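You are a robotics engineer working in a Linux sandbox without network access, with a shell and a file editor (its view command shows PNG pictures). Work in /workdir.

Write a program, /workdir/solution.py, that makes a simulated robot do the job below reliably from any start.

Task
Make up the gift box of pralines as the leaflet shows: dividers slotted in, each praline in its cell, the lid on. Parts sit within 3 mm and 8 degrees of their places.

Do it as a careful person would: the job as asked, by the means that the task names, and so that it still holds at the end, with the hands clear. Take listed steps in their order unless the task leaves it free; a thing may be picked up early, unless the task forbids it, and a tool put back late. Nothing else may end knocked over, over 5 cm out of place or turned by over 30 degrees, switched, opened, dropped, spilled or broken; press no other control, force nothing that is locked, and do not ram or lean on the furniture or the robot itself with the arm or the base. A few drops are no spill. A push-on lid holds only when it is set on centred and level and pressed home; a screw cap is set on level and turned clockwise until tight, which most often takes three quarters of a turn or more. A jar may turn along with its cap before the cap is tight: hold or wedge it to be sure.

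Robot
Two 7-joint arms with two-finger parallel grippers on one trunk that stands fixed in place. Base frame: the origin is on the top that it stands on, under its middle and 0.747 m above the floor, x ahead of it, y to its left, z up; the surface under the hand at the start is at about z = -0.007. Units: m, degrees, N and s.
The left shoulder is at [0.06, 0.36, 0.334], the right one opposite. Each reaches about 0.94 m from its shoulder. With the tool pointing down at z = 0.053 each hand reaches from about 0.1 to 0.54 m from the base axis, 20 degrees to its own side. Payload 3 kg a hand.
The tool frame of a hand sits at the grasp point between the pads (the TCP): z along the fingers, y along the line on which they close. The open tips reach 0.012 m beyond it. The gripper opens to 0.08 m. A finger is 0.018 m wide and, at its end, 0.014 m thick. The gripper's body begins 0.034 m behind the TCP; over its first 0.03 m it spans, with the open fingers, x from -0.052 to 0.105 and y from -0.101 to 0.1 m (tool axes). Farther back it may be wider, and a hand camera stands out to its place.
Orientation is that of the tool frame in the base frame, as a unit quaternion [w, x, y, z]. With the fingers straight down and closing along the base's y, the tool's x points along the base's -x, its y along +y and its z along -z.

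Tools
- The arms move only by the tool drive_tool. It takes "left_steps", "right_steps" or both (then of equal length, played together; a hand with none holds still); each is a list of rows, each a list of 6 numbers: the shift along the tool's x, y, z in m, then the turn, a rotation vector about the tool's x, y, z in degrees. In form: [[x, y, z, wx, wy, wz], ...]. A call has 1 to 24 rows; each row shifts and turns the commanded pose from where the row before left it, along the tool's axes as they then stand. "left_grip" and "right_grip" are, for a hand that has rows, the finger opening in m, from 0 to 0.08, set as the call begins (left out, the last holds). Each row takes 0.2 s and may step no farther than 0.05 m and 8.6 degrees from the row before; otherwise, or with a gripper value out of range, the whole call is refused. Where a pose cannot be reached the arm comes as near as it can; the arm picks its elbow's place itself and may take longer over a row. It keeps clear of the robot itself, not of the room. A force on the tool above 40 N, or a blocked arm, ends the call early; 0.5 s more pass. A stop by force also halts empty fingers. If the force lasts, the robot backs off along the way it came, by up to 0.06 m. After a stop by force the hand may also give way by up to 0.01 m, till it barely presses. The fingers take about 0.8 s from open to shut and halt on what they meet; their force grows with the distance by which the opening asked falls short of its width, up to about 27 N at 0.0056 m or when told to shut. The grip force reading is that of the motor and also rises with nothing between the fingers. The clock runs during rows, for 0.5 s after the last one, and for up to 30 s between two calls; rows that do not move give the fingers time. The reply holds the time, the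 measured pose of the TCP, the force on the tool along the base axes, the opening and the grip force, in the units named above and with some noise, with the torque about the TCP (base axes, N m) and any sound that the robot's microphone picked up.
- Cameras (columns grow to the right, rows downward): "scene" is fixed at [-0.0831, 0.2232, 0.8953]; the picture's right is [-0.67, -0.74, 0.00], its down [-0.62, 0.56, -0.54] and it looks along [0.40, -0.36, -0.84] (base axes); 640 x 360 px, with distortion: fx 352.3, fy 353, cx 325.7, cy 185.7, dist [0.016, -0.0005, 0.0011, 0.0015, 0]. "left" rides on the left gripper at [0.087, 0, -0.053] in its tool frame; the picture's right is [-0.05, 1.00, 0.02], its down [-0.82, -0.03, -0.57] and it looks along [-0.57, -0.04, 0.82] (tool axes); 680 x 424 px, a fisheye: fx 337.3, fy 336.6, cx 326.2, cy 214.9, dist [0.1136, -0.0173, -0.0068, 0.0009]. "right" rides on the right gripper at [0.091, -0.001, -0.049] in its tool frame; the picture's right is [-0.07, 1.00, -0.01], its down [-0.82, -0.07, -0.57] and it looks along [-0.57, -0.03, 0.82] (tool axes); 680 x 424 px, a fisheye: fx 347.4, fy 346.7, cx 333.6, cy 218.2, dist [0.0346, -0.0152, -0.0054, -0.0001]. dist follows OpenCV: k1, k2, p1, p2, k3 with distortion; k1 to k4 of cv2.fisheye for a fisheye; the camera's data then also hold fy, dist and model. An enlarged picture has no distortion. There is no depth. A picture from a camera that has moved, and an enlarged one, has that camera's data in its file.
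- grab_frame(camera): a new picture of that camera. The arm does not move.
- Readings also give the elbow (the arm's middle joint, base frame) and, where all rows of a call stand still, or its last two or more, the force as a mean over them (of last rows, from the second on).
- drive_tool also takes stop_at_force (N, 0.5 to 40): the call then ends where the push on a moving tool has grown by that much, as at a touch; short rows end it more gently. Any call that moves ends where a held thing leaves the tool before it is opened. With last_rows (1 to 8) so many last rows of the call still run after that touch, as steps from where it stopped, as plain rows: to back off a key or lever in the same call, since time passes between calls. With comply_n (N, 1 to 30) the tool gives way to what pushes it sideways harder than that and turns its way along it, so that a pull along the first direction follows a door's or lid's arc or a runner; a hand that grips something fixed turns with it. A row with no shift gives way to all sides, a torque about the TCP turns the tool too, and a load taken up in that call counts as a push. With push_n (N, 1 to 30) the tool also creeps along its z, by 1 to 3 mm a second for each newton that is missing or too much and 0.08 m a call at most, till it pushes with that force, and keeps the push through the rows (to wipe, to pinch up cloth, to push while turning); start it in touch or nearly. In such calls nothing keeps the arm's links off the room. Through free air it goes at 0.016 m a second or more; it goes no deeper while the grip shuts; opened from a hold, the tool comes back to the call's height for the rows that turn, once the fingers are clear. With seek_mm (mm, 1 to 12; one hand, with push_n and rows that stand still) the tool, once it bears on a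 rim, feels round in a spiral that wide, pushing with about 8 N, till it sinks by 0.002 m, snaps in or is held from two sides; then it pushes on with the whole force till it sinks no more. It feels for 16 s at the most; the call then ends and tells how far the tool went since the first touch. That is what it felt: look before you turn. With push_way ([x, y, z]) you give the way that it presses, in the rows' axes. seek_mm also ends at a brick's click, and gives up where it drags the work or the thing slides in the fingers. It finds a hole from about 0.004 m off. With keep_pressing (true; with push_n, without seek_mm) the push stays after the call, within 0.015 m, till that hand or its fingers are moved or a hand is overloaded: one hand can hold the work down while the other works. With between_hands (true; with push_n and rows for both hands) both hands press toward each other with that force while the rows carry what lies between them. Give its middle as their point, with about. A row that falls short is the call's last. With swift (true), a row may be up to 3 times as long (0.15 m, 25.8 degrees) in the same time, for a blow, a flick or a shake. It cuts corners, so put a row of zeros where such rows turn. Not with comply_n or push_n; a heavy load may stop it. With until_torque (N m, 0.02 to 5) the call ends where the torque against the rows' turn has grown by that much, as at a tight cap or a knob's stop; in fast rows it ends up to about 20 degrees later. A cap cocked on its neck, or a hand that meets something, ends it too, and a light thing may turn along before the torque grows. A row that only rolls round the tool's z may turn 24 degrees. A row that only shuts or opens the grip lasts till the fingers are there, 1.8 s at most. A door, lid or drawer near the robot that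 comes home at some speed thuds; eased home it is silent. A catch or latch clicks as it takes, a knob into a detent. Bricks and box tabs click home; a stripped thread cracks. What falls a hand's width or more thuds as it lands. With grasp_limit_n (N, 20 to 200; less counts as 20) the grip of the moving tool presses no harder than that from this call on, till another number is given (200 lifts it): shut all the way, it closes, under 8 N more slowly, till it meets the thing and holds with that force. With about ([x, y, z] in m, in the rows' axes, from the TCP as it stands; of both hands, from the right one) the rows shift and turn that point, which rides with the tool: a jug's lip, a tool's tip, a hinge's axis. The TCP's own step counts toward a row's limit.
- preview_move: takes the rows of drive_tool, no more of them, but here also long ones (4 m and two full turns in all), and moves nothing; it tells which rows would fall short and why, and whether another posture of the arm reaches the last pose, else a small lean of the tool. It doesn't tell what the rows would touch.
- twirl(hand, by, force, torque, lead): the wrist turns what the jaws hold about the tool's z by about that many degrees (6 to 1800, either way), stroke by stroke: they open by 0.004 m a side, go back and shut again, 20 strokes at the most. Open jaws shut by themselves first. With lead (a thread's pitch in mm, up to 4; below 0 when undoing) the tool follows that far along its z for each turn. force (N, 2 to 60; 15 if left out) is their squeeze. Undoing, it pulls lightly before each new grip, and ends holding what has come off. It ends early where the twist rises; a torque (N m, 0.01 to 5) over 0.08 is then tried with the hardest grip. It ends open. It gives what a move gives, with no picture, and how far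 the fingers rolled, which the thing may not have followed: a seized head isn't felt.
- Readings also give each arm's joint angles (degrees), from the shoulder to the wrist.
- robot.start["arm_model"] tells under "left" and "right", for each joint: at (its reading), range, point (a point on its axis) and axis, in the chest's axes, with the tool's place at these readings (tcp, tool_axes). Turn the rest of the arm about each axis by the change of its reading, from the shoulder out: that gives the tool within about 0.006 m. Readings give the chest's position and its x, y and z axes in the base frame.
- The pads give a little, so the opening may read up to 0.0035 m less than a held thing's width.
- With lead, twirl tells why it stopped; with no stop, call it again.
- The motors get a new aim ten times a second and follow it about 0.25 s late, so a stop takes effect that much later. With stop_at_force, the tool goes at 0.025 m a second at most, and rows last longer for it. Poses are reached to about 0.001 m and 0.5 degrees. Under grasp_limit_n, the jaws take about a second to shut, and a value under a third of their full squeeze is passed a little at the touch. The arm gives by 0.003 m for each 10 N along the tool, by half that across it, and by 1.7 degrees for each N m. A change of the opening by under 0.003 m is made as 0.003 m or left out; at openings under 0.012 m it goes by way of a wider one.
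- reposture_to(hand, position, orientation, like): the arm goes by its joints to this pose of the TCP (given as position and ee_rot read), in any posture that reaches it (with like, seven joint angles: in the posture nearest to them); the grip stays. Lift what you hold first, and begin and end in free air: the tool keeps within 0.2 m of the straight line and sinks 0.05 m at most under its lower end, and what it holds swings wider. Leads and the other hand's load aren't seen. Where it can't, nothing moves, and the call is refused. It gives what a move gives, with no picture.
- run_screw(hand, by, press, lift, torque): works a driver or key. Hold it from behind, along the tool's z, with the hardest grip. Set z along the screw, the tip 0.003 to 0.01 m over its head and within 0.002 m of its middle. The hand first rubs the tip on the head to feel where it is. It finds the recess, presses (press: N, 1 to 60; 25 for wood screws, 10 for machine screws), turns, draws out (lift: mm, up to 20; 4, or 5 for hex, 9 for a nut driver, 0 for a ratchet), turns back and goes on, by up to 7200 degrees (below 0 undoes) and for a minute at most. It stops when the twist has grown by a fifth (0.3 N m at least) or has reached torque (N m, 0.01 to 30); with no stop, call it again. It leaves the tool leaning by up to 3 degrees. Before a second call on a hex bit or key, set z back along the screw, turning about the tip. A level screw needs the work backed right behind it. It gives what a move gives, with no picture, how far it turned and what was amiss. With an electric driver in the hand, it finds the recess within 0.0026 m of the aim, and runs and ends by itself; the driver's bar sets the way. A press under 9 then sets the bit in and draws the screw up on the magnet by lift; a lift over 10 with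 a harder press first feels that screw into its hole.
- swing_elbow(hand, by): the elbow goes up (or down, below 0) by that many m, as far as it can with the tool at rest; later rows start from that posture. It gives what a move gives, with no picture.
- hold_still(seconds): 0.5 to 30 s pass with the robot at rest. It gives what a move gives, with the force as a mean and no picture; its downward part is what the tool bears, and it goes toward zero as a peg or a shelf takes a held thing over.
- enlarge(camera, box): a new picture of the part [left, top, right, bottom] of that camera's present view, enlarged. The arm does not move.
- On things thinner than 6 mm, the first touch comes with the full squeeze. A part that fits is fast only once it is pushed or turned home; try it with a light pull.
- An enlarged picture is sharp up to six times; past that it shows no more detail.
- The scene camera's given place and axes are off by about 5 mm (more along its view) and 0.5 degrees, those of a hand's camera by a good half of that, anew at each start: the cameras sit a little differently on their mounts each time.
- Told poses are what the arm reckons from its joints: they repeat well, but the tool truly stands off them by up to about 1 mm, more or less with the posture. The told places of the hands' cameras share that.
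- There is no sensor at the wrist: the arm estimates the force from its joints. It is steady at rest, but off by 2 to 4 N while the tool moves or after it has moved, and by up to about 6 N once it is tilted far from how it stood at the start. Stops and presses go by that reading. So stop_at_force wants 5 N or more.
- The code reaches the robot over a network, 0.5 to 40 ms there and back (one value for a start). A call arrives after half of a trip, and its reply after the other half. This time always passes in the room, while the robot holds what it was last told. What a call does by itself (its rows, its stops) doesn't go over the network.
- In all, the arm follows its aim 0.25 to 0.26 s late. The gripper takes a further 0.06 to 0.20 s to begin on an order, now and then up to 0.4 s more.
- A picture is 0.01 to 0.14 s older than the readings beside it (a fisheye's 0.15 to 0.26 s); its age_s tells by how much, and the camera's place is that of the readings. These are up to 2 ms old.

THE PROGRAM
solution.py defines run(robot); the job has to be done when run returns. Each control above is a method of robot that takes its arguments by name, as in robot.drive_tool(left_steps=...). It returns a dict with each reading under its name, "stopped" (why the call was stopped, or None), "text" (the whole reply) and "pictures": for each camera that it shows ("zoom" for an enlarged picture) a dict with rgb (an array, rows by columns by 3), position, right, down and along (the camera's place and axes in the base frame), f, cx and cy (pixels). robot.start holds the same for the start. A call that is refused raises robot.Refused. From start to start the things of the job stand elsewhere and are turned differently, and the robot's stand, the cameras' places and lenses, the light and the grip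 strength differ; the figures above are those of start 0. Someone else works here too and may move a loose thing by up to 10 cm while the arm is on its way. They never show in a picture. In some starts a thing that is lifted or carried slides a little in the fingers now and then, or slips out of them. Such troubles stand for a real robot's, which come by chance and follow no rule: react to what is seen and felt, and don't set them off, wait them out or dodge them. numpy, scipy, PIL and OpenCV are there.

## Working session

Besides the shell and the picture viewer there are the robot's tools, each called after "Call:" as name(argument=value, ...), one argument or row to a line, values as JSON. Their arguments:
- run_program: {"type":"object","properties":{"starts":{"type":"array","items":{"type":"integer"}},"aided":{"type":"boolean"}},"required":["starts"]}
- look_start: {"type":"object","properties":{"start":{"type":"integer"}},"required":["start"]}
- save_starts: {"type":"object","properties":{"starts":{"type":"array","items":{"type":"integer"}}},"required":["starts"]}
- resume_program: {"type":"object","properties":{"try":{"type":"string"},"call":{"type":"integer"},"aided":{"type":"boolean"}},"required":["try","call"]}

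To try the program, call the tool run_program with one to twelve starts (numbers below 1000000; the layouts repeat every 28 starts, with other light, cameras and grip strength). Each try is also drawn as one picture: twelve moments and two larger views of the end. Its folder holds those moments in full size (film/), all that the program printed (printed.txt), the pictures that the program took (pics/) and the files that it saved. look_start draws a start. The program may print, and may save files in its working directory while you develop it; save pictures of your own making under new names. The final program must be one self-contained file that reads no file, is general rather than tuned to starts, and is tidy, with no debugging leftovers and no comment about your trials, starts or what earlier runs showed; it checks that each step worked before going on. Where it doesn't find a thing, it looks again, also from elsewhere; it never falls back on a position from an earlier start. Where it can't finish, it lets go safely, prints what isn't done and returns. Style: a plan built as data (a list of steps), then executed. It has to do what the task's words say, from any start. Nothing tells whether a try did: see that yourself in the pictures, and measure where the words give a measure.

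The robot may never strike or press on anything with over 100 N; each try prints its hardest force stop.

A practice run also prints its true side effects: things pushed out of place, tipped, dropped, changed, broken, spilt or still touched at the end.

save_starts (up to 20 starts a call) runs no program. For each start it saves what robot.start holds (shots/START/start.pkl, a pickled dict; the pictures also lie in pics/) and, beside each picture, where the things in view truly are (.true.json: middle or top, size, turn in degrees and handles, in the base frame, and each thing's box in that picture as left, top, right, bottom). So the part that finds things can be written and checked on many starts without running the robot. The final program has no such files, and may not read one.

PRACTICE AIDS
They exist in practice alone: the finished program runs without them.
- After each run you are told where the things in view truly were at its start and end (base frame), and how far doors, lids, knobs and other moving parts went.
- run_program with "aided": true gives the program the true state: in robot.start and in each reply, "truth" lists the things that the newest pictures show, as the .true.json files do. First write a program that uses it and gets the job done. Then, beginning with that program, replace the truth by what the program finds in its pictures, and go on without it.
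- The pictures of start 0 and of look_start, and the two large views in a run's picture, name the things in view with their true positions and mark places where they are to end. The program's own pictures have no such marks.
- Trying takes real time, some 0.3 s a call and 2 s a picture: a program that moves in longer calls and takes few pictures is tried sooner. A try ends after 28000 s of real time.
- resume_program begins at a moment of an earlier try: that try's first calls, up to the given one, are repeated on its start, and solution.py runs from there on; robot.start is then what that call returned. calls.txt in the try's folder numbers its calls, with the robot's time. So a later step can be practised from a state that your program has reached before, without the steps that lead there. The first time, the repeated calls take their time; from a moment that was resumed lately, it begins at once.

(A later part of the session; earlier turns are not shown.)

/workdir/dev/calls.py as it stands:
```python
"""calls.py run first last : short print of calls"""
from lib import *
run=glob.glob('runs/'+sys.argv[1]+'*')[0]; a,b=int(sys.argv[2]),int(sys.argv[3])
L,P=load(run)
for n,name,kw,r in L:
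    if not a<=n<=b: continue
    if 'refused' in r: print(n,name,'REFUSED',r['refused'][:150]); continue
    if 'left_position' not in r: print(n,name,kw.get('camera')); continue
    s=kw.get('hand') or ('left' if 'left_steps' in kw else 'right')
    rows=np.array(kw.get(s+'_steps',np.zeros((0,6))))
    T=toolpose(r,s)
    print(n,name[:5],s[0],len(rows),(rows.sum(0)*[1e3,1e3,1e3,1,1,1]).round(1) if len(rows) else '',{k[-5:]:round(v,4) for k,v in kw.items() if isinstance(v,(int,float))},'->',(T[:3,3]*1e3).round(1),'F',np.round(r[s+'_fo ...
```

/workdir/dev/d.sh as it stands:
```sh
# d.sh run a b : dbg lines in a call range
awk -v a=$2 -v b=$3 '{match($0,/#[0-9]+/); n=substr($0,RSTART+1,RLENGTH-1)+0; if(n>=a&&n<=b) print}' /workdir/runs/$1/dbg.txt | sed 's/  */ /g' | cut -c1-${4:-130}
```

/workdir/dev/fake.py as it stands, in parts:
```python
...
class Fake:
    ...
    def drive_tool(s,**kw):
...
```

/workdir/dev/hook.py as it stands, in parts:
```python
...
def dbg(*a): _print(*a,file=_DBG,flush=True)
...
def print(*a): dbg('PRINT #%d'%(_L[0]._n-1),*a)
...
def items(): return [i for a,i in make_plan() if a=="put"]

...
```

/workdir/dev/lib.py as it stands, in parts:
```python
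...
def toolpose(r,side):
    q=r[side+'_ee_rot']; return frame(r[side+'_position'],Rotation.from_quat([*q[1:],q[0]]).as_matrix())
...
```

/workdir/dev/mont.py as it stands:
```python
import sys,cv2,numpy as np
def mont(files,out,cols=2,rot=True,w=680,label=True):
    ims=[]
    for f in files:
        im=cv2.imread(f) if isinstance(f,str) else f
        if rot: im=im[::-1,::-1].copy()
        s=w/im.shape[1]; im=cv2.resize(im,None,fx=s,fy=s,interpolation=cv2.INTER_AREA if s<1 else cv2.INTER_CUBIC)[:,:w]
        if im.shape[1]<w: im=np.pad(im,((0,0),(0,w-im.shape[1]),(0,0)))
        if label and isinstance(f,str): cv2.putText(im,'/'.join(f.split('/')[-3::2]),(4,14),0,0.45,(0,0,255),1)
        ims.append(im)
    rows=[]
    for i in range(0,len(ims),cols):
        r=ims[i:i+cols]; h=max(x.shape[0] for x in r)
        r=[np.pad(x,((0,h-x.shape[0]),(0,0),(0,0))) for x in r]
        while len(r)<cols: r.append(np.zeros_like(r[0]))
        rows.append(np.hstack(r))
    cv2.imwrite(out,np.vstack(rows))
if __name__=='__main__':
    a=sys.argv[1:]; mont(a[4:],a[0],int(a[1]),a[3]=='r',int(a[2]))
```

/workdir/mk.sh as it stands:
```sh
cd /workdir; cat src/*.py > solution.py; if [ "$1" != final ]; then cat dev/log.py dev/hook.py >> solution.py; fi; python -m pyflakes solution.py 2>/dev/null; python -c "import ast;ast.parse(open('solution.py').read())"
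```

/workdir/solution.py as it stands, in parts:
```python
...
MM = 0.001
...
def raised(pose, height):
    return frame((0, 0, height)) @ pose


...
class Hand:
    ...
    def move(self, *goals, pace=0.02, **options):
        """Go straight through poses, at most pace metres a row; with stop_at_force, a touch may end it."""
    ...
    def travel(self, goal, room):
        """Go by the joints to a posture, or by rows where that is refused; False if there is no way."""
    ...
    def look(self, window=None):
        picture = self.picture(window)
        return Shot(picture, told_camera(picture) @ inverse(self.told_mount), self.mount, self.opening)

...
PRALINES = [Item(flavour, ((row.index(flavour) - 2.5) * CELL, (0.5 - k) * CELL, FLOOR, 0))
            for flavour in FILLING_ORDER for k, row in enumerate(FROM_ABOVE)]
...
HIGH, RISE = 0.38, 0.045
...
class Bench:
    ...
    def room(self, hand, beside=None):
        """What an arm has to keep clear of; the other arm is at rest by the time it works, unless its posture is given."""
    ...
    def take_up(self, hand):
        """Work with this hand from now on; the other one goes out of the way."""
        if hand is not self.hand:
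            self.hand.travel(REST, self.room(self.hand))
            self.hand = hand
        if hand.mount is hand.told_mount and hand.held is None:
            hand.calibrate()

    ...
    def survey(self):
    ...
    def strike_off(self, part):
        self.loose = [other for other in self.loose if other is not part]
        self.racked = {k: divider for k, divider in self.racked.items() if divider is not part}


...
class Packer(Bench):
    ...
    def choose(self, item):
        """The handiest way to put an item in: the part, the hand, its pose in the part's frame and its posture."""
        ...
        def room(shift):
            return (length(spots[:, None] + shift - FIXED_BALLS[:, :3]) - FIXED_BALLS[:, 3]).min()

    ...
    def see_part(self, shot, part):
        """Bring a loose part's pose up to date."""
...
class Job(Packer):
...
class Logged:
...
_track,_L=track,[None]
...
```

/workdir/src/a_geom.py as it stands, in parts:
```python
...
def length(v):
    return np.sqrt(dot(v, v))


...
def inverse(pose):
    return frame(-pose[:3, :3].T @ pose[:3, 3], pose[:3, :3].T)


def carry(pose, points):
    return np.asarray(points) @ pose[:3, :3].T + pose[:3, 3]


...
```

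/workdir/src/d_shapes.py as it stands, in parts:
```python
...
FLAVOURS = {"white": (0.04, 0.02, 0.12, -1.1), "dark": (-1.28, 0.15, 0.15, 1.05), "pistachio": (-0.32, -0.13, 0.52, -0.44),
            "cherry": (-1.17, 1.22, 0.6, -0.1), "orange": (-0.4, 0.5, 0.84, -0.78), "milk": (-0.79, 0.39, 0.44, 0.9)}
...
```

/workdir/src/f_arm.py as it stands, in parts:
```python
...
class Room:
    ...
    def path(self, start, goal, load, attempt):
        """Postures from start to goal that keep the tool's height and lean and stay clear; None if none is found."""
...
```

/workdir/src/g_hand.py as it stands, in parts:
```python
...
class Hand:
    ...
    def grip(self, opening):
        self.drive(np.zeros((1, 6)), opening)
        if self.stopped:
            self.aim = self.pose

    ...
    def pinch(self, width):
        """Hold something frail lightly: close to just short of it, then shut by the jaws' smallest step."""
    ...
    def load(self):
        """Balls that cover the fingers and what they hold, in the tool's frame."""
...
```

```bash
cd /workdir; cat > dev/t_pinch.py <<'E'
from lib import *
R=[]
for d in sorted(glob.glob('runs/0[34]*')):
    if not os.path.exists(d+'/log.pkl'): continue
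    try: L,P=load(d)
    except Exception as e: continue
    sc=None
    for n,name,kw,r in L:
        b=[t for t in r.get('truth') or [] if 'long praline box' in t['name']]
        if b: sc=max(b[0]['size'])/.2612; break
    if sc is None: continue
    for i in range(2,len(L)-1):
        n,name,kw,r=L[i]; _,name0,kw0,r0=L[i-1]; r1=L[i+1][3]
        for s in('left','right'):
            g,g0=kw.get(s+'_grip'),kw0.get(s+'_grip')
            if g and g0 and .02<g<.027 and abs(r0[s+'_opening']-.00235-g)<1e-5 and s+'_opening' in r1:
                R.append((int(d[5:8]),int(d.split('start')[1]),n,sc*24.9,g0*1e3,r0[s+'_opening']*1e3,r0[s+'_finger_force'],g*1e3,r[s+'_opening']*1e3,r[s+'_finger_force'],bool(r['stopped']),r1[s+'_opening']*1e3,r1[s+'_finger_force'],r['t']-r0['t']))
R=np.array(R); np.save('/tmp/pinch.npy',R); np.set_printoptions(precision=1)
print(len(R),np.percentile(R[:,9],[0,1,10,50,90,99,100]),np.percentile(R[:,12],[0,1,10,50,90,99,100]))
print(R[np.argsort(-R[:,9])[:8]]); print(R[R[:,10]>0][:8]); print(R[(R[:,1]==197)])
E
python dev/t_pinch.py | head -c 4500; grep -l broken runs/0[34]*/*.txt | head
```

```text
627 [ 0.   0.1  1.8  2.9  4.3  6.4 21.7] [0.  0.  1.7 2.9 4.3 6.3 7. ]
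[[  41.    32.  2332.    26.    26.6   26.6    1.8   24.2   20.5   21.7    1.    24.5    0.1    1.4]
 [  41.    32.  2126.    26.    26.6   26.6    1.9   24.2   20.2   20.2    1.    24.5    0.1    1.7]
 [  47.   197.   407.    24.6   25.3   24.8    0.    22.4   19.9   18.4    1.    22.4    0.     1.2]
 [  47.   200.   360.    26.    26.6   26.1    0.    23.8   24.9    7.3    0.    24.9    7.     1.2]
 [  40.    32.  2022.    26.    26.6   26.3    0.    23.9   24.8    6.8    0.    24.8    7.     1.3]
 [  43.   103.   319.    24.5   25.2   24.7    0.    22.3   23.2    6.4    0.    23.2    6.8    1.2]
 [  41.    32.  1440.    26.    26.6   25.9    0.    23.5   24.8    6.4    0.    24.8    6.9    1.3]
 [  37.    46.   472.    25.5   26.3   26.     0.    23.6   24.6    6.4    0.    24.6    6.4    1.2]]
[[ 33.   32.  229.   26.   26.7  26.6   0.   24.2  24.5   2.9   1.   24.5   2.6   1.1]
 [ 33.   36.  233.   25.6  26.3  26.2   0.   23.9  23.9   2.4   1.   23.9   2.1   1.2]
 [ 33.   36.  273.   25.6  26.3  26.6   0.1  24.2  24.3   2.9   1.   24.3   1.7   0.9]
 [ 33.   36.  444.   25.6  26.3  26.6   0.1  24.2  24.3   2.2   1.   24.3   2.3   1.1]
 [ 33.   36.  571.   25.6  26.3  26.2   0.2  23.9  23.9   3.2   1.   23.9   3.2   1.4]
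 [ 33.   41.  332.   24.2  24.8  24.8   0.   22.4  22.4   3.2   1.   22.4   2.9   0.9]
 [ 33.   41.  365.   24.2  24.8  25.    0.1  22.6  22.6   2.9   1.   22.6   2.5   1. ]
 [ 33.   41.  437.   24.2  24.8  25.    0.   22.6  22.6   3.3   1.   22.6   3.5   1.1]]
[[ 47.  197.  244.   24.6  25.3  25.2   0.1  22.8  23.1   1.3   1.   32.9   0.    1.1]
 [ 47.  197.  247.   24.6  26.3  25.9   0.1  23.5  23.4   0.8   0.   32.5   0.1   1.3]
 [ 47.  197.  250.   24.6  25.   25.5   0.   23.1  23.1   1.4   1.   33.3   0.    1.1]
 [ 47.  197.  253.   24.6  24.7  25.2   0.1  22.8  23.1   2.3   1.   23.1   2.2   1.1]
 [ 47.  197.  284.   24.6  25.3  25.2   0.1  22.8  23.1   2.3   0.   23.1   2.7   1.2]
 [ 47.  197.  306.   24.6  25.3  25.2   0.1  22.8  23.1   3.3   0.   23.1   2.5   1.2]
 [ 47.  197.  330.   24.6  25.3  25.2   0.1  22.8  23.1   2.2   1.   23.1   2.3   1.1]
 [ 47.  197.  352.   24.6  25.3  24.8   0.   22.4  23.4   4.4   0.   23.4   4.8   1.3]
 [ 47.  197.  374.   24.6  25.3  25.5   0.   23.1  23.4   2.8   0.   23.4   2.8   1.3]
 [ 47.  197.  407.   24.6  25.3  24.8   0.   22.4  19.9  18.4   1.   22.4   0.    1.2]
 [ 47.  197.  441.   24.6  25.3  25.5   0.   23.1  23.4   1.8   0.   23.4   2.3   1.2]
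 [ 47.  197.  462.   24.6  25.3  25.2   0.1  22.8  23.1   2.5   0.   23.1   1.9   1.3]
 [ 47.  197.  482.   24.6  25.3  25.5   0.1  23.1  23.1   2.5   1.   23.1   1.7   1.3]
 [ 47.  197.  511.   24.6  25.3  25.5   0.   23.1  23.4   2.4   0.   23.4   1.9   1.2]
 [ 47.  197.  534.   24.6  25.3  25.2   0.1  22.8  23.4   2.5   0.   23.4   2.8   1.2]
 [ 47.  197.  565.   24.6  25.3  25.2   0.   22.8  23.1   3.    0.   23.1   3.4   1.2]
 [ 47.  197.  596.   24.6  25.3  25.2   0.   22.8  23.1   2.4   0.   23.1   2.1   1.2]
 [ 47.  197.  619.   24.6  25.3  25.2   0.   22.8  23.1   2.4   1.   23.1   1.7   1.2]]
```

```bash
cd /workdir; python - <<'E'
import numpy as np
np.set_printoptions(precision=2,suppress=True,linewidth=170)
R=np.load('/tmp/pinch.npy')
R=R[(R[:,6]<0.7)&(R[:,0]!=40)&(R[:,0]!=41)]
gap=R[:,5]-R[:,3]; F=np.maximum(R[:,9],0)
for lo in np.arange(-0.3,2.0,0.15):
    m=(gap>=lo)&(gap<lo+.15)
    if m.sum(): print('%.2f n=%d'%(lo,m.sum()),np.percentile(F[m],[0,10,50,90,100]),'open after-w',np.percentile(R[m,8]-R[m,3],[0,50,100]),'stopped %.2f'%R[m,10].mean())
print('landing err',np.percentile(R[:,5]-R[:,4],[0,5,25,50,75,95,100]))
print('step made',np.percentile(R[:,5]-R[:,8],[0,5,25,50,75,95,100]))
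m=F<10
for nm,x in (('after-cmd',R[:,8]-R[:,7]),('after-w',R[:,8]-R[:,3]),('gap',gap),('cmd0-w',R[:,4]-R[:,3]),('land',R[:,5]-R[:,4])):
    p=np.polyfit(x[m],F[m],1); print(nm,p,np.std(F[m]-np.polyval(p,x[m])))
# per start residual
p=np.polyfit(gap[m],F[m],1); res=F-np.polyval(p,gap)
keys=R[:,0]*1e4+R[:,1]
print(np.array([[k%1e4,res[(keys==k)&m].mean(),res[(keys==k)&m].std()] for k in np.unique(keys) if k>42e4]).T)
E
```

```text
-0.15 n=3 [3.5  3.54 3.7  4.9  5.2 ] open after-w [-2.02 -1.75 -1.69] stopped 0.00
0.00 n=12 [2.8  2.91 3.45 4.58 7.3 ] open after-w [-1.94 -1.76 -1.12] stopped 0.00
0.15 n=75 [ 2.3   2.9   3.7   5.42 18.4 ] open after-w [-4.69 -1.7  -1.03] stopped 0.01
0.30 n=53 [1.7 2.2 3.2 4.3 5.7] open after-w [-1.92 -1.61 -1.09] stopped 0.06
0.45 n=131 [1.7 2.4 3.1 4.2 6.4] open after-w [-2.02 -1.51 -0.63] stopped 0.26
0.60 n=85 [1.3 2.1 2.7 3.7 5.8] open after-w [-1.75 -1.49 -0.79] stopped 0.38
0.75 n=73 [1.1  1.9  2.6  3.84 5.2 ] open after-w [-1.65 -1.32 -0.71] stopped 0.23
0.90 n=67 [1.   1.8  2.4  3.84 4.6 ] open after-w [-1.61 -1.3  -0.55] stopped 0.36
1.05 n=36 [0.9  1.45 2.1  2.8  3.3 ] open after-w [-1.61 -1.27 -0.8 ] stopped 0.28
1.20 n=9 [0.8  1.36 1.8  2.48 3.6 ] open after-w [-1.42 -1.19 -0.82] stopped 0.11
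1.50 n=1 [1.1 1.1 1.1 1.1 1.1] open after-w [-0.99 -0.99 -0.99] stopped 0.00
1.65 n=5 [0.1  0.34 1.3  1.46 1.5 ] open after-w [-1.12 -1.09 -0.83] stopped 0.00
1.80 n=1 [0.9 0.9 0.9 0.9 0.9] open after-w [-0.76 -0.76 -0.76] stopped 0.00
1.95 n=1 [1.5 1.5 1.5 1.5 1.5] open after-w [-0.71 -0.71 -0.71] stopped 0.00
landing err [-0.64 -0.5  -0.25 -0.09  0.15  0.44  0.62]
step made [1.2 1.5 1.9 2.1 2.2 2.5 4.9]
after-cmd [1.97 2.42] 0.8136652590921909
after-w [-0.08  2.9 ] 0.9928807932150719
gap [-1.68  4.08] 0.8359631332210938
cmd0-w [-1.83  4.26] 0.957377482597285
land [-1.69  2.92] 0.8728265022932842
[[ 43.    49.    50.    51.    60.    61.    66.    74.    84.    87.    90.    57.    58.    63.    64.    67.    68.    70.    72.    73.    97.   103.   197.
  200.   203.   206.   209.   211.   214.   216.   220.   221.   222.   223.  ]
 [ -0.72   0.37   0.62  -0.51  -0.51   0.57  -0.52   0.64  -0.16  -0.18  -0.03  -0.18  -0.56  -0.11  -0.26  -0.32   0.79   0.37   0.07  -0.43  -0.13   0.7   -0.51
    0.6   -0.22  -0.24   0.23   0.26  -0.15  -0.25  -0.86  -0.42  -0.56   0.53]
 [  0.57   0.7    0.78   0.58   0.63   0.98   0.65   0.86   0.67   0.67   0.71   0.53   0.57   0.65   0.53   0.7    0.85   1.04   0.85   0.38   0.64   1.01   0.58
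    0.94   0.52   0.31   0.51   0.52   0.7    0.51   0.51   0.61   0.44   0.81]]
```

```bash
cd /workdir; cat > dev/t_pinch.py <<'E'
from lib import *
R=[]
for d in sorted(glob.glob('runs/0[345]*')):
    if not os.path.exists(d+'/log.pkl'): continue
    try: L,P=load(d)
    except Exception as e: continue
    sc=None
    for n,name,kw,r in L:
        b=[t for t in r.get('truth') or [] if 'long praline box' in t['name']]
        if b: sc=max(b[0]['size'])/.2612; break
    if sc is None: continue
    fm=[r[s+'_finger_force'] for n,name,kw,r in L for s in ('left','right') if .0015<r.get(s+'_opening',0)<.004 and r[s+'_finger_force']>5]
    fl=[r[s+'_finger_force'] for n,name,kw,r in L for s in ('left','right') if .018<r.get(s+'_opening',0)<.027 and r[s+'_finger_force']>12]
    for i in range(2,len(L)-1):
        n,name,kw,r=L[i]; _,name0,kw0,r0=L[i-1]; r1=L[i+1][3]
        for s in('left','right'):
            g,g0=kw.get(s+'_grip'),kw0.get(s+'_grip')
            if g and g0 and .02<g<.027 and .002<r0[s+'_opening']-g<.003 and s+'_opening' in r1:
                T=toolpose(r,s); c=min([t for t in r0['truth'] if t['name'].endswith('praline')] or [dict(centre=[9,9,9],yaw=0)],key=lambda t:length(np.array(t['centre'])-T[:3,3]))
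                p=carry(inverse(T),c['centre'])*1e3
                R.append((int(d[5:8]),int(d.split('start')[1]),n,sc*24.9,g0*1e3,r0[s+'_opening']*1e3,r0[s+'_finger_force'],g*1e3,r[s+'_opening']*1e3,r[s+'_finger_force'],bool(r['stopped']),r1[s+'_opening']*1e3,r1[s+'_finger_force'],r['t']-r0['t'],np.median(fm or [np.nan]),np.median(fl or [np.nan]),np.degrees(np.arcsin(T[2,0])),(np.degrees(np.arctan2(T[1,1],T[0,1]))-c['yaw'])%360,*p,s=='left',list(FLAVOURS).index(c['name'].split()[0]) if 'name' in c else -1))
R=np.array(R); np.save('/tmp/pinch.npy',R)
E
python dev/t_pinch.py; python - <<'E'
import numpy as np, cv2
np.set_printoptions(precision=2,suppress=True,linewidth=170)
R=np.load('/tmp/pinch.npy')
print(R[R[:,9]>10][:,[1,9,14,15,16,17,18,19,20]])
R=R[(R[:,6]<0.7)&(R[:,0]!=40)&(R[:,0]!=41)&(np.abs(R[:,20])<30)]
print(np.nanpercentile(R[:,14],[0,50,100]),np.nanpercentile(R[:,15],[0,50,100]))
gap=R[:,5]-R[:,3]; F=R[:,9]; Fn=F/R[:,15]*5.6; weff=R[:,8]-R[:,3]+F/4
print('F as mm',np.sort(Fn[np.isfinite(Fn)])[-25:])
pan=[]
for nm,x,y,yr in (('lean-weff',R[:,16],weff,(-1.5,1)),('yaw90-weff',R[:,17]%90,weff,(-1.5,1)),('x-weff',R[:,18],weff,(-1.5,1)),('z-weff',R[:,20],weff,(-1.5,1)),('flav-weff',R[:,22],weff,(-1.5,1)),('w-weff',R[:,3],weff,(-1.5,1)),('y-weff',R[:,19],weff,(-1.5,1)),('gap-Fn',gap,Fn,(0,1.6)),('aft-Fn',R[:,8]-R[:,7],Fn,(0,1.6))):
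    im=np.full((220,330,3),255,np.uint8); lo,hi=x.min(),x.max()
    for a,b,f in zip(x,y,F):
        if np.isfinite(b): cv2.circle(im,(int(10+310*(a-lo)/(hi-lo)),int(np.clip(210-200*(b-yr[0])/(yr[1]-yr[0]),3,217))),2 if f<10 else 4,(200,0,0) if f<10 else (0,0,255),-1)
    cv2.putText(im,'%s %.1f..%.1f'%(nm,lo,hi),(4,14),0,.45,(0,0,0)); im[:,-1]=0; im[-1]=0; pan.append(im)
cv2.imwrite('v/a.png',np.vstack([np.hstack(pan[i:i+3]) for i in (0,3,6)]))
E
ls dev | tr '\n' ' '
```

```text
[[ 32.    20.2     nan  20.95  33.08 345.66   5.26   0.83  12.49]
 [ 32.    21.7     nan  20.95 -25.9  274.28   2.08  -0.05  17.07]
 [197.    18.4   27.    27.     0.15 118.95   0.12   0.12  13.2 ]]
[21.  32.9 44. ] [21.  33.  44.1]
F as mm [0.82 0.83 0.83 0.83 0.84 0.85 0.85 0.85 0.87 0.88 0.88 0.89 0.89 0.89 0.89 0.91 0.91 0.91 0.93 0.93 0.94 0.95 0.97 1.05 3.82]
base.py calls.py cases cases.py d.sh dr.sh e1.py e2.py ed.py ev.py fake.py fit_box.py fit_box2.py fit_pad.py fit_pral.py fit_things.py grips.py hook.py j10.py j11.py j12.py j13.py j14.py j15.py j16.py j2.py j3.py j4.py j5.py j6.py j7.py j8.py j9.py judge.py kin.py layouts.pkl lib.py log.py mont.py noway.pkl off.py ov.py pics.py pinches.py pp.py probe_body.py probe_div.py probe_drop.py probe_fine.py probe_grip.py probe_grip2.py probe_grip3.py probe_grip4.py probe_play.py probe_prev.py probe_slip.py probe_stand.py probe_top.py prs.pkl refus.py rel.py replay.py resume.py sb.sh sum.sh survey_probe.py t1.py t18.py t18b.py t18c.py t2.py t3.py t_a.py t_body.py t_box.py t_chk.py t_col.py t_dry.py t_ease.py t_gap.py t_held.py t_inh.py t_ins.py t_lid.py t_lie.py t_part.py t_pin.py t_pinch.py t_post.py t_pral.py t_reach.py t_rk.py t_rk2.py t_sb.py t_st.py t_st1.py t_st2.py t_st3.py t_st4.py t_st5.py t_stand.py t_stray.py t_survey.py t_th.py t_th2.py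 tones.pkl tr.py tt.py x.py y.py z.py 
```

View /workdir/v/a.png

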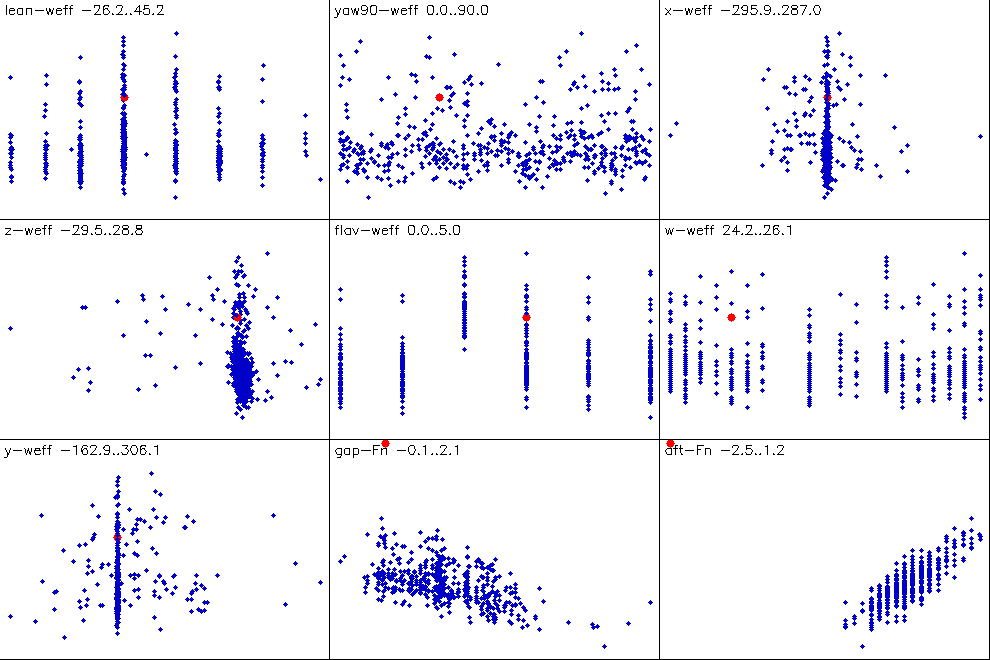

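```bash
cd /workdir; python - <<'E'
import re
s=open('dev/t_pinch.py').read()
s=s.replace("    fm=[r","    import re; picks=[(int(m[1]),m[2]) for l in open(d+'/dbg.txt',errors='ignore') if (m:=re.match(r'#(\\d+) pick (\\w+)',l)) and m[2] in FLAVOURS]\n    if not picks: continue\n    fm=[r")
s=s.replace("T=toolpose(r,s); c=min([t for t in r0['truth'] if t['name'].endswith('praline')]","T=toolpose(r,s); fv=([p[1] for p in picks if p[0]<=n] or ['dark'])[-1]; c=min([t for t in r0['truth'] if t['name']==fv+' praline']")
s=s.replace("list(FLAVOURS).index(c['name'].split()[0]) if 'name' in c else -1","list(FLAVOURS).index(fv)")
open('dev/t_pinch.py','w').write(s)
E
python dev/t_pinch.py; grep -n "FLAVOURS =" -A6 src/*.py | cut -c1-220; grep -n "def praline_shape" -B8 -A22 src/d_shapes.py | cut -c1-200; python - <<'E'
import numpy as np, cv2
np.set_printoptions(precision=2,suppress=True,linewidth=170)
R=np.load('/tmp/pinch.npy')
R=R[(R[:,6]<0.7)&(R[:,0]!=40)&(R[:,0]!=41)]
gap=R[:,5]-R[:,3]; F=R[:,9]; Fn=F/R[:,15]*5.6; weff=R[:,8]-R[:,3]+F/4
pan=[]
for k in range(6):
    m=R[:,22]==k; print(k,m.sum(),np.percentile(weff[m],[0,10,50,90,100]),np.nanpercentile(Fn[m],[0,10,50,90,100]))
    m&=np.hypot(R[:,18],R[:,19])<12
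    im=np.full((220,330,3),255,np.uint8)
    for a,b,f in zip(R[m,17]%180,weff[m],F[m]): cv2.circle(im,(int(10+310*a/180),int(np.clip(210-200*(b+1.5)/2.5,3,217))),2 if f<10 else 4,(200,0,0) if f<10 else (0,0,255),-1)
    cv2.putText(im,'flavour %d'%k,(4,14),0,.45,(0,0,0)); im[:,-1]=0; im[-1]=0; pan.append(im)
cv2.imwrite('v/a.png',np.vstack([np.hstack(pan[i:i+3]) for i in (0,3)]))
E
```

```text
src/d_shapes.py:96:FLAVOURS = {"white": (0.04, 0.02, 0.12, -1.1), "dark": (-1.28, 0.15, 0.15, 1.05), "pistachio": (-0.32, -0.13, 0.52, -0.44),
src/d_shapes.py-97-            "cherry": (-1.17, 1.22, 0.6, -0.1), "orange": (-0.4, 0.5, 0.84, -0.78), "milk": (-0.79, 0.39, 0.44, 0.9)}
src/d_shapes.py-98-SWEET = rings((12.43, 10.3), (12.43, 20.2), (11.2, 22.4), (7.9, 24.3), (3.2, 25.5))
src/d_shapes.py-99-TOPPING = rings((2.75, 24.6), (3.6, 25.8), (2.75, 27), (0.6, 27.6))
src/d_shapes.py-100-
src/d_shapes.py-101-
src/d_shapes.py-102-def praline_shape(flavour=None):
94-
95-# A flavour's tones against the white of the fingers, then its topping's brightness against the rest.
96-FLAVOURS = {"white": (0.04, 0.02, 0.12, -1.1), "dark": (-1.28, 0.15, 0.15, 1.05), "pistachio": (-0.32, -0.13, 0.52, -0.44),
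97-            "cherry": (-1.17, 1.22, 0.6, -0.1), "orange": (-0.4, 0.5, 0.84, -0.78), "milk": (-0.79, 0.39, 0.44, 0.9)}
98-SWEET = rings((12.43, 10.3), (12.43, 20.2), (11.2, 22.4), (7.9, 24.3), (3.2, 25.5))
99-TOPPING = rings((2.75, 24.6), (3.6, 25.8), (2.75, 27), (0.6, 27.6))
100-
101-
102:def praline_shape(flavour=None):
103-    """The dark cup, the sweet and its topping; a light sweet also shows at the foot of the cup, a dark one looks slimmer."""
104-    light, topping = (0, ANY) if flavour is None else (FLAVOURS[flavour][0] > -1, np.sign(FLAVOURS[flavour][3]) * BRIGHT)
105-    cup, sweet = (points * (1 if light else [0.985, 0.985, 1]) for points in (rings((12.4, 2.65 if light else 0.8), (13.7, 10.4)), SWEET))
106-
107-    def shape(eye):
108-        pieces = [unhidden(eye, outline(eye, cup, -BRIGHT), [block(9, 9, 11, 24)]), outline(eye, sweet, RED if flavour == "cherry" else ANY)]
109-        return np.vstack(pieces + [outline(eye, TOPPING, topping)[::2]] * (flavour != "cherry"))
110-    return shape
111-
112-
113-def tumbled_shape(flavour):
114-    """A praline that lies anyhow, on any ground: its outlines, and the cup's rim where it crosses the sweet."""
115-    cup = rings((12.4, 0.8), (13.5, 10.4))
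116-    rim = edges(rings((13.3, 10.4)), {"cherry": RED, "dark": -BRIGHT}.get(flavour, BRIGHT), True)
117-
118-    def shape(eye):
119-        pieces = [unhidden(eye, outline(eye, cup, ANY), [block(11, 11, 11, 24)]),
120-                  unhidden(eye, outline(eye, SWEET, ANY), [block(13, 13, 0, 11)]),
121-                  rim[dot(unit(rim[:, :2]), unit(eye - rim[:, :3])[:, :2]) > 0.25]]
122-        return np.vstack(pieces + [outline(eye, TOPPING, ANY)[::2]] * bool(flavour != "cherry" and unit(eye)[2] > 0.7))
123-    return shape
124-
0 95 [-1.22 -1.1  -0.87 -0.59 -0.23] [0.17 0.29 0.47 0.61 0.89]
1 90 [-1.3  -1.05 -0.79 -0.59 -0.34] [0.25 0.36 0.53 0.64 0.79]
2 90 [-0.57 -0.31  0.03  0.42  0.7 ] [0.44 0.56 0.71 0.91 1.05]
3 103 [-1.22 -0.93 -0.75 -0.53 -0.09] [0.03 0.27 0.46 0.65 3.82]
4 84 [-1.25 -1.08 -0.78 -0.51 -0.38] [0.19 0.35 0.5  0.65 0.75]
5 90 [-1.35 -1.02 -0.87 -0.58 -0.41] [0.21 0.34 0.53 0.64 0.75]
```

View /workdir/v/a.png

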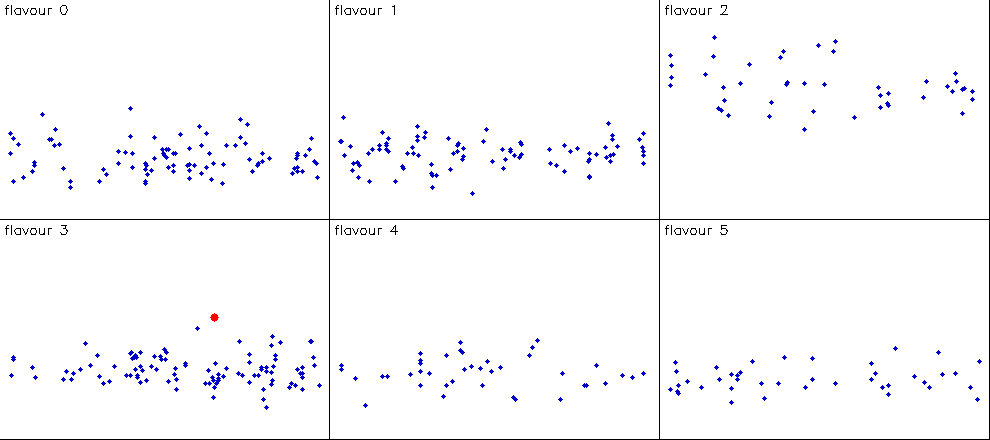

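```bash
cd /workdir; cat dev/probe_grip4.py | head -c 1500; echo ------; cat dev/probe_grip3.py | head -c 1200; echo -----; cat dev/hook.py | head -c 3000; ls -d runs/02* runs/03* | sed 's/runs\///; s/_start.*//' | uniq | tr '\n' ' '; ls -la --time-style=full-iso dev/probe_grip*.py | cut -c30-
```

```text
def run(robot):
    robot=Logged(robot); job=Job(robot); job.survey(); out=open('grip.txt','w')
    protos=[(4,.5,9),(3.2,-.3,9),(.2,9)]*3+[(4.3,.8,-2.7)]
    steps=[s for s in items()[6:18] if s.name!='pistachio']
    for i,step in enumerate(steps):
        try:
            part,hand,grasp,posture=job.choose(step); job.take_up(hand); g=part.kind.gape*job.scale; w=part.kind.width*job.scale
            hand.grip(g); hand.travel(posture,job.room(hand))
            for rise in (RISE,.02):
                hand.move(raised(part.pose@grasp,rise)); job.see_part(hand.look(),part)
            hand.move(part.pose@grasp,pace=.005,stop_at_force=7)
            p=protos[i]
            for k in range(24):
                rec=[]
                for d in p:
                    hand.grip(w+d*MM if d!=9 else hand.opening-2.4*MM); rec.append((round((hand.opening-w)*1e3,1),hand.squeeze))
                print(repr((i,step.name,hand.side,p,rec)),file=out,flush=True)
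                f=hand.squeeze; st=hand.stopped
                hand.grip(g)
                if f>14 or f<.5 and k>3: break
            hand.move(raised(hand.aim,RISE)); part.name='x'
        except Setback as e: pass
------

def run(robot):
    robot=Logged(robot); job=Job(robot); job.survey(); out=open('grip.txt','w')
    protos=[(3,-.7,-3.7),(3,-.55,-3.6),(3,-.7,-2.7),(4,.5,-1.5),(-.7,),(-.7,-1.3),(-1.2,),(-1.2,-3.2),(4,.5,-2.5),(4,.5,-3.5),(-.7,-4.7),(1.5,-.5)]
    step=Step('pistachio',items()[10].seat)
    part,hand,grasp,posture=job.choose(step); job.take_up(hand); g=part.kind.gape*job.scale; w=part.kind.width*job.scale
    hand.grip(g); hand.travel(posture,job.room(hand))
    def series(tag,count):
        for i in range(count):
            for k,p in enumerate(protos):
                rec=[]
                for d in p:
                    t0=T[0]; r=robot.drive_tool(**{hand.side+'_steps':[[0.]*6],hand.side+'_grip':w+d*MM}); hand.note(r); T[0]=r['t']
                    rec.append((round((hand.opening-w)*1e3,1),hand.squeeze,round(T[0]-t0,2)))
                print(repr((tag,p,rec)),file=out,flush=True)
                T[0]=robot.drive_tool(**{hand.side+'_steps':[[0.]*6],hand.side+'_grip':g})['t']
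    T=[0]
    series('air',6)
    for rise in (RISE,.02):
        hand.move(raised(part.pose@grasp,rise)); job.see_part(hand.look(),part)
    hand.move(part.pose@grasp,pace=.005,stop_at_force=7)
    se-----


# ======== dev hooks
import pickle, time, traceback
_DBG=open('dbg.txt','w')
_print=print
def dbg(*a): _print(*a,file=_DBG,flush=True)
def _ps(f): return 'p %s yaw %.2f tilt %s s %.4f score %.2f share %.2f'%((f.pose[:3,3]*1000).round(1),yaw_of(f.pose),np.degrees(f.pose[:2,2]).round(2),f.scale,f.score,f.share)
np.set_printoptions(suppress=True,linewidth=200,precision=4)
_track,_L=track,[None]
def _marks(shot,shape,f,screens=()):
    pc=shape(carry(inverse(f.pose),shot.eye)/f.scale); pc=pc[shot.sees(carry(f.pose,pc[:,:3]*f.scale),screens)]
    if len(pc)<8: return None
    _,st,of=Trace(shot,pc,lambda p,m=0: carry(f.pose,p*f.scale)).profiles()
    return carry(f.pose,pc[:,:3]*f.scale),(st*np.exp(-.5*(of/1.2)**2)).max(1)
def track(shots,shape,pose,scale,slack,screens=()):
    import sys
    f=_track(shots,shape,pose,scale,slack,screens); fr=sys._getframe(1); shot=shots[-1]
    while fr.f_code.co_name in ('<genexpr>','<listcomp>','best_of','<lambda>','track_fallen'): fr=fr.f_back
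    if fr.f_code.co_name=='measure_fallen': return f
    who=fr.f_code.co_name
    if not who.startswith('find_') or who in('find_box','find_stray'):
        dbg('   #%d'%(_L[0]._n-1),who,_ps(f) if who not in('see_held','check') else '%s score %.2f share %.2f'%((step_of(inverse(shot.tool if who=='see_held' else pose)@f.pose)*[1e3,1e3,1e3,1,1,1]).round(1),f.score,f.share))
        with open('fits.pkl','ab') as o: pickle.dump((_L[0]._n-1,who,pose,scale,slack,tuple(f),shot.camera,shot.tool,shot.opening,_marks(shot,shape,f,screens)),o)
    return f
def _wrap(cls,name):
    old=getattr(cls,name)
    def new(self,*a,**k):
        dbg('#%d %s %s'%(_L[0]._n,name,' '.join(x.name for x in a if isinstance(x,(Item,Part)))),'cpu %.0f'%time.process_time())
        try: r=old(self,*a,**k)
        except Setback as e:
            dbg('!! #%d %s: %s'%(_L[0]._n-1,name,e)); raise
        if name=='survey': dbg('scale %.4f table %.4f'%(self.scale,self.table),'leaflet',_ps(self.leaflet),[p.name[:2] for p in self.loose])
        if name=='find_pralines': dbg('    #%d'%_L[0]._n,_D[0])
        if name=='make_room' and apart(r,a[1])[0]>.001: dbg('!! shifted %.3f'%apart(r,a[1])[0])
        if name=='choose': dbg('   ',r[1].side,r[0].pose[:3,3],'lean %.0f'%np.degrees(np.arcsin(r[2][2,0])),r[3].round())
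        return r
    setattr(cls,name,new)
for _n in ('survey','pick','place','check','put_in','choose','recover','find_box','find_dividers','find_lid','find_pralines','right_divider','right_praline','hand_over','find_stray','set_down','make_room','draw_tray','look_over','take_fallen'):
    if hasattr(Job,_n): _wrap(Job,_n)
_run=globals().get('run')
def run(robot):
    _L[0]=robot=Logged(robot)
    try: _run(robot)
    except Exception as e:
        _print('END:',repr(e)[:80]); dbg(traceback.format_exc())
    for c in ('left','right','scene'): robot.grab_frame(camera=c)
    dbg('END cpu %.0f'%time.process_time())
def print(*a): dbg('PRINT #%d'%(_L[0]._n-1),*a)
_is_good=is_good
def is_good(fit,score):
020 021 022 023 024 025 026 027 028 029 030 031 032 033 034 035 036 037 038 039  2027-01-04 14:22:52.302709626 +0000 dev/probe_grip.py
 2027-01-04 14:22:52.302775956 +0000 dev/probe_grip2.py
 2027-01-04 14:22:52.302867937 +0000 dev/probe_grip3.py
 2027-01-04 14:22:52.302941307 +0000 dev/probe_grip4.py
```

```bash
cd /workdir; ls runs/*/grip.txt | tr '\n' ' '; python - <<'E'
import glob,numpy as np,collections
np.set_printoptions(precision=1,suppress=True,linewidth=170)
D=collections.defaultdict(list)
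for f in sorted(glob.glob('/workdir/runs/*/grip.txt')):
    for l in open(f):
        try: e=eval(l,{'np':np})
        except Exception: continue
        if len(e)==3 and isinstance(e[0],str): D[(f[14:17],e[0],e[1])].append([x[:2] for x in e[2]])
        if len(e)==5 and isinstance(e[3],tuple): D[(f[14:17],'soft',e[3])].append(e[4])
for k,v in D.items():
    v=np.array(v,float)[:,-1]
    print(*k,len(v),'open',np.percentile(v[:,0],[0,50,100]),'F',np.percentile(v[:,1],[0,50,100]),(v[:,1]>12).sum())
E
```

```text
runs/021_start1/grip.txt runs/021_start9/grip.txt runs/022_start1/grip.txt runs/022_start9/grip.txt runs/027_start1/grip.txt runs/027_start9/grip.txt runs/028_start13/grip.txt runs/028_start18/grip.txt runs/028_start5/grip.txt runs/029_start1/grip.txt runs/029_start5/grip.txt runs/029_start9/grip.txt 027 air (3, -0.7, -3.7) 12 open [-3.9 -3.6 -3.4] F [0.  0.  0.1] 0
027 air (3, -0.55, -3.6) 12 open [-3.9 -3.6 -3.4] F [0.  0.1 0.2] 0
027 air (3, -0.7, -2.7) 12 open [-3.9 -3.6 -3.4] F [0.  0.1 0.1] 0
027 air (4, 0.5, -1.5) 12 open [-2.5 -1.2  0.1] F [0.  0.  0.1] 0
027 air (-0.7,) 12 open [-1.  -0.8 -0.6] F [0.  0.1 0.1] 0
027 air (-0.7, -1.3) 12 open [-1.  -0.8 -0.6] F [0.  0.1 0.1] 0
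027 air (-1.2,) 12 open [-1.5 -1.2 -1. ] F [0.  0.1 0.3] 0
027 air (-1.2, -3.2) 12 open [-3.9 -2.7 -1.5] F [0.  0.  0.1] 0
027 air (4, 0.5, -2.5) 12 open [-2.8 -2.6 -2.5] F [0.  0.1 0.2] 0
027 air (4, 0.5, -3.5) 12 open [-3.9 -3.6 -3.4] F [0.  0.  0.1] 0
027 air (-0.7, -4.7) 12 open [-4.9 -4.8 -4.7] F [0.  0.1 0.1] 0
027 air (1.5, -0.5) 12 open [-1.5 -0.2  1.1] F [0.  0.1 0.1] 0
027 pis (3, -0.7, -3.7) 60 open [-1.8 -1.5 -1.3] F [12.2 13.  13.6] 60
027 pis (3, -0.55, -3.6) 60 open [-1.8 -1.5 -1.3] F [11.4 12.5 14.1] 49
027 pis (3, -0.7, -2.7) 60 open [-1.5 -1.3 -1.1] F [ 6.7  9.1 11.1] 0
027 pis (4, 0.5, -1.5) 60 open [-1.2 -1.  -0.8] F [3.9 4.9 6.1] 0
027 pis (-0.7,) 60 open [-0.6 -0.6 -0.5] F [0.8 1.6 2.2] 0
027 pis (-0.7, -1.3) 60 open [-2.3 -0.9  8.4] F [ 0.   4.  37.9] 28
027 pis (-1.2,) 60 open [-2.2 -1.6 -0.6] F [ 1.7 19.1 38.5] 30
027 pis (-1.2, -3.2) 60 open [-1.5 -1.5 -1.1] F [ 8.4 10.1 11.8] 0
027 pis (4, 0.5, -2.5) 60 open [-1.5 -1.1 -0.8] F [4.5 6.1 9.4] 0
027 pis (4, 0.5, -3.5) 60 open [-1.5 -1.5 -1.1] F [ 7.2 11.3 14.6] 10
027 pis (-0.7, -4.7) 60 open [-1.8 -1.6 -1.5] F [14.8 17.4 19.6] 60
027 pis (1.5, -0.5) 60 open [-1.   0.2  1.4] F [0.  1.6 4.3] 0
028 soft (4, 0.5, -2.1) 137 open [-2.2 -1.5 -1.3] F [1.8 2.7 4. ] 0
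028 soft (1.0, -4.4) 206 open [-4.5 -2.8 -2. ] F [ 0.   6.  13.2] 2
028 soft (4, 0, -2.6) 115 open [-6.7 -1.8 -1.4] F [ 2.1  4.2 17.1] 1
028 soft (3, -0.5, -4.4) 182 open [-4.6 -3.2 -2.1] F [ 0.   6.4 12.7] 1
029 soft (4, 0.5, 9) 197 open [-2.8 -1.6 -1.2] F [0.  3.3 4.6] 0
029 soft (3.2, -0.3, 9) 135 open [-6.7 -2.2  7.2] F [ 0.   3.9 22.6] 2
029 soft (0.2, 9) 197 open [-3.1 -2.  -1.5] F [0.  3.5 4.8] 0
029 soft (4.3, 0.8, -2.7) 51 open [-6.  -2.  -1.7] F [ 2.6  3.7 22.7] 1
```

```bash
cd /workdir; cat > dev/probe_grip5.py <<'E'

def run(robot):
    _L[0]=lr=Logged(robot); job=Job(lr); job.survey(); out=open('grip5.txt','w'); rng=np.random.default_rng(int(job.scale*1e6))
    for h in job.hands: h.robot=robot
    for i,item in enumerate(PRALINES):
        try:
            part,hand,grasp,posture=job.choose(item); job.take_up(hand); g=part.kind.gape*job.scale; w=part.kind.width*job.scale
            hand.grip(g); hand.travel(posture,job.room(hand))
            for rise in (RISE,.02):
                hand.move(raised(part.pose@grasp,rise)); job.see_part(hand.look(),part)
            hand.move(part.pose@grasp,pace=.005,stop_at_force=7)
            y=0; t=0; s=hand.side
            for k in range(20 if item.name=='pistachio' else 90):
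                play=rng.uniform(-.3,1.3); step=rng.choice([2.35,2.35,2.1,2.9]); ny=rng.uniform(-.5,.5)*MM; rec=[]
                r=robot.drive_tool(**{s+'_steps':[[0,ny-y,0,0,0,0],[0.]*6],s+'_grip':g}); y=ny; t=r['t']
                for j in range(2):
                    a=w+play*MM if j==0 else r[s+'_opening']-step*MM
                    r=robot.drive_tool(**{s+'_steps':[[0.]*6],s+'_grip':float(a)})
                    rec+=[(r[s+'_opening']-w)*1e3,r[s+'_finger_force'],bool(r['stopped']),r['t']-t]; t=r['t']
                print(' '.join('%.2f'%v for v in (i,list(FLAVOURS).index(item.name),k,play,step,*rec)),file=out,flush=True)
                if rec[5]>12 and item.name!='pistachio' or rec[4]<-3.3: break
            hand.grip(g); hand.aim=hand.pose
            hand.move(raised(hand.aim,RISE)); job.strike_off(part)
        except Setback as e: pass
E
sh mk.sh; cat dev/probe_grip5.py >> solution.py; sh dev/d.sh 047_start214 815 880 150 | grep -v sight | head -c 2500; python dev/calls.py 047_start214 816 826 | head -c 2000
```

```text
#815 place lid cpu 143
!! #821 place: stopped (left hand): the held thing left the tool; the commanded pose is now the measured one
PRINT #821 Setback with the lid: stopped (left hand): the held thing left the tool; the commanded pose is now the measured one.
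#822 recover lid cpu 146
#825 find_stray lid cpu 146
 #850 measured p [ 374.3 -141.4 25.7] yaw -159.99 tilt [ 6.21 -9.41] s 1.0251 score 0.74 share 1.00
#851 pick lid cpu 152
#851 choose lid cpu 152
 #858 see_part p [ 371.5 -138.2 8.9] yaw -160.00 tilt [ 6.6 -9.88] s 1.0251 score 0.87 share 0.93
 #860 see_part p [ 371.2 -138. 8.8] yaw -159.99 tilt [ 6.68 -10.13] s 1.0251 score 0.89 share 0.92
 #864 see_held [ -0.7 -0. 0.2 180. 0.3 -0.2] score 0.83 share 0.73
 #864 see_held [ -0.8 -0. 0. -180. -0.3 0.7] score 0.82 share 0.73
#865 place lid cpu 153
#866 put_in cpu 153
 #867 see_held [ -0.6 -0. 6.4 -179.9 -0.2 1.2] score 0.75 share 0.82
 #867 see_held [ -0.7 -0. 6.7 -179.9 -0.2 1.2] score 0.79 share 0.83
 #867 see_box p [183.2 -94. -8.8] yaw -3.37 tilt [-0.03 0.09] s 1.0251 score 0.77 share 0.36
 #869 see_held [ -0.6 -0. 6.8 -179.9 -0.3 1.3] score 0.91 share 0.83
 #869 see_held [ -0.6 -0.1 6.8 -179.9 -0.3 1.3] score 0.91 share 0.83
 #869 see_box p [182.5 -93.4 -7.9] yaw -3.33 tilt [ 0.03 -0.05] s 1.0251 score 0.94 share 0.18
#874 check lid cpu 153
 #876 check [-1.6 0.8 1.3 -1.4 0.3 0. ] score 0.86 share 0.85
816 repos l 0  {} -> [579.5  47.3 281.8] F [-1. -0. -1.] o 0.0227  
817 repos l 0  {} -> [553.9  16.7 355.5] F [-0. -0. -1.] o 0.0227  
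818 repos l 0  {} -> [515.9 -20.3 389.8] F [ 1.  0. -2.] o 0.0227  
819 repos l 0  {} -> [471.9 -67.3 389.7] F [-0.  0. -2.] o 0.0227  
820 repos l 0  {} -> [ 419.  -120.2  357.2] F [ 1.  0. -1.] o 0.0225  
821 repos l 0  {} -> [ 344.  -164.5  283.5] F [ 0.  1. -0.] o 0.0 stopped (left hand): the held thing left the tool; the comma 
822 hold_ r 0  {'conds': 0.5} -> [ 397.8 -596.2  360.5] F [ 0.  2. -2.] o 0.0338  
823 drive l 1 [0. 0. 0. 0. 0. 0.] {'_grip': 0.01} -> [ 344.  -164.5  283.4] F [ 0.  1. -0.] o 0.01  
824 drive l 6 [ -7.5   7.4 -43.7   0.    0.    0. ] {} -> [ 343.7 -165.1  327.9] F [-1. -1. -1.] o 0.01  
825 repos l 0  {} -> [562.1 176.9 342.1] F [-0. -0. -0.] o 0.01  
826 repos l 0  {} -> [493.4 493.4 354.7] F [-1. -0.  0.] o 0.01  
```

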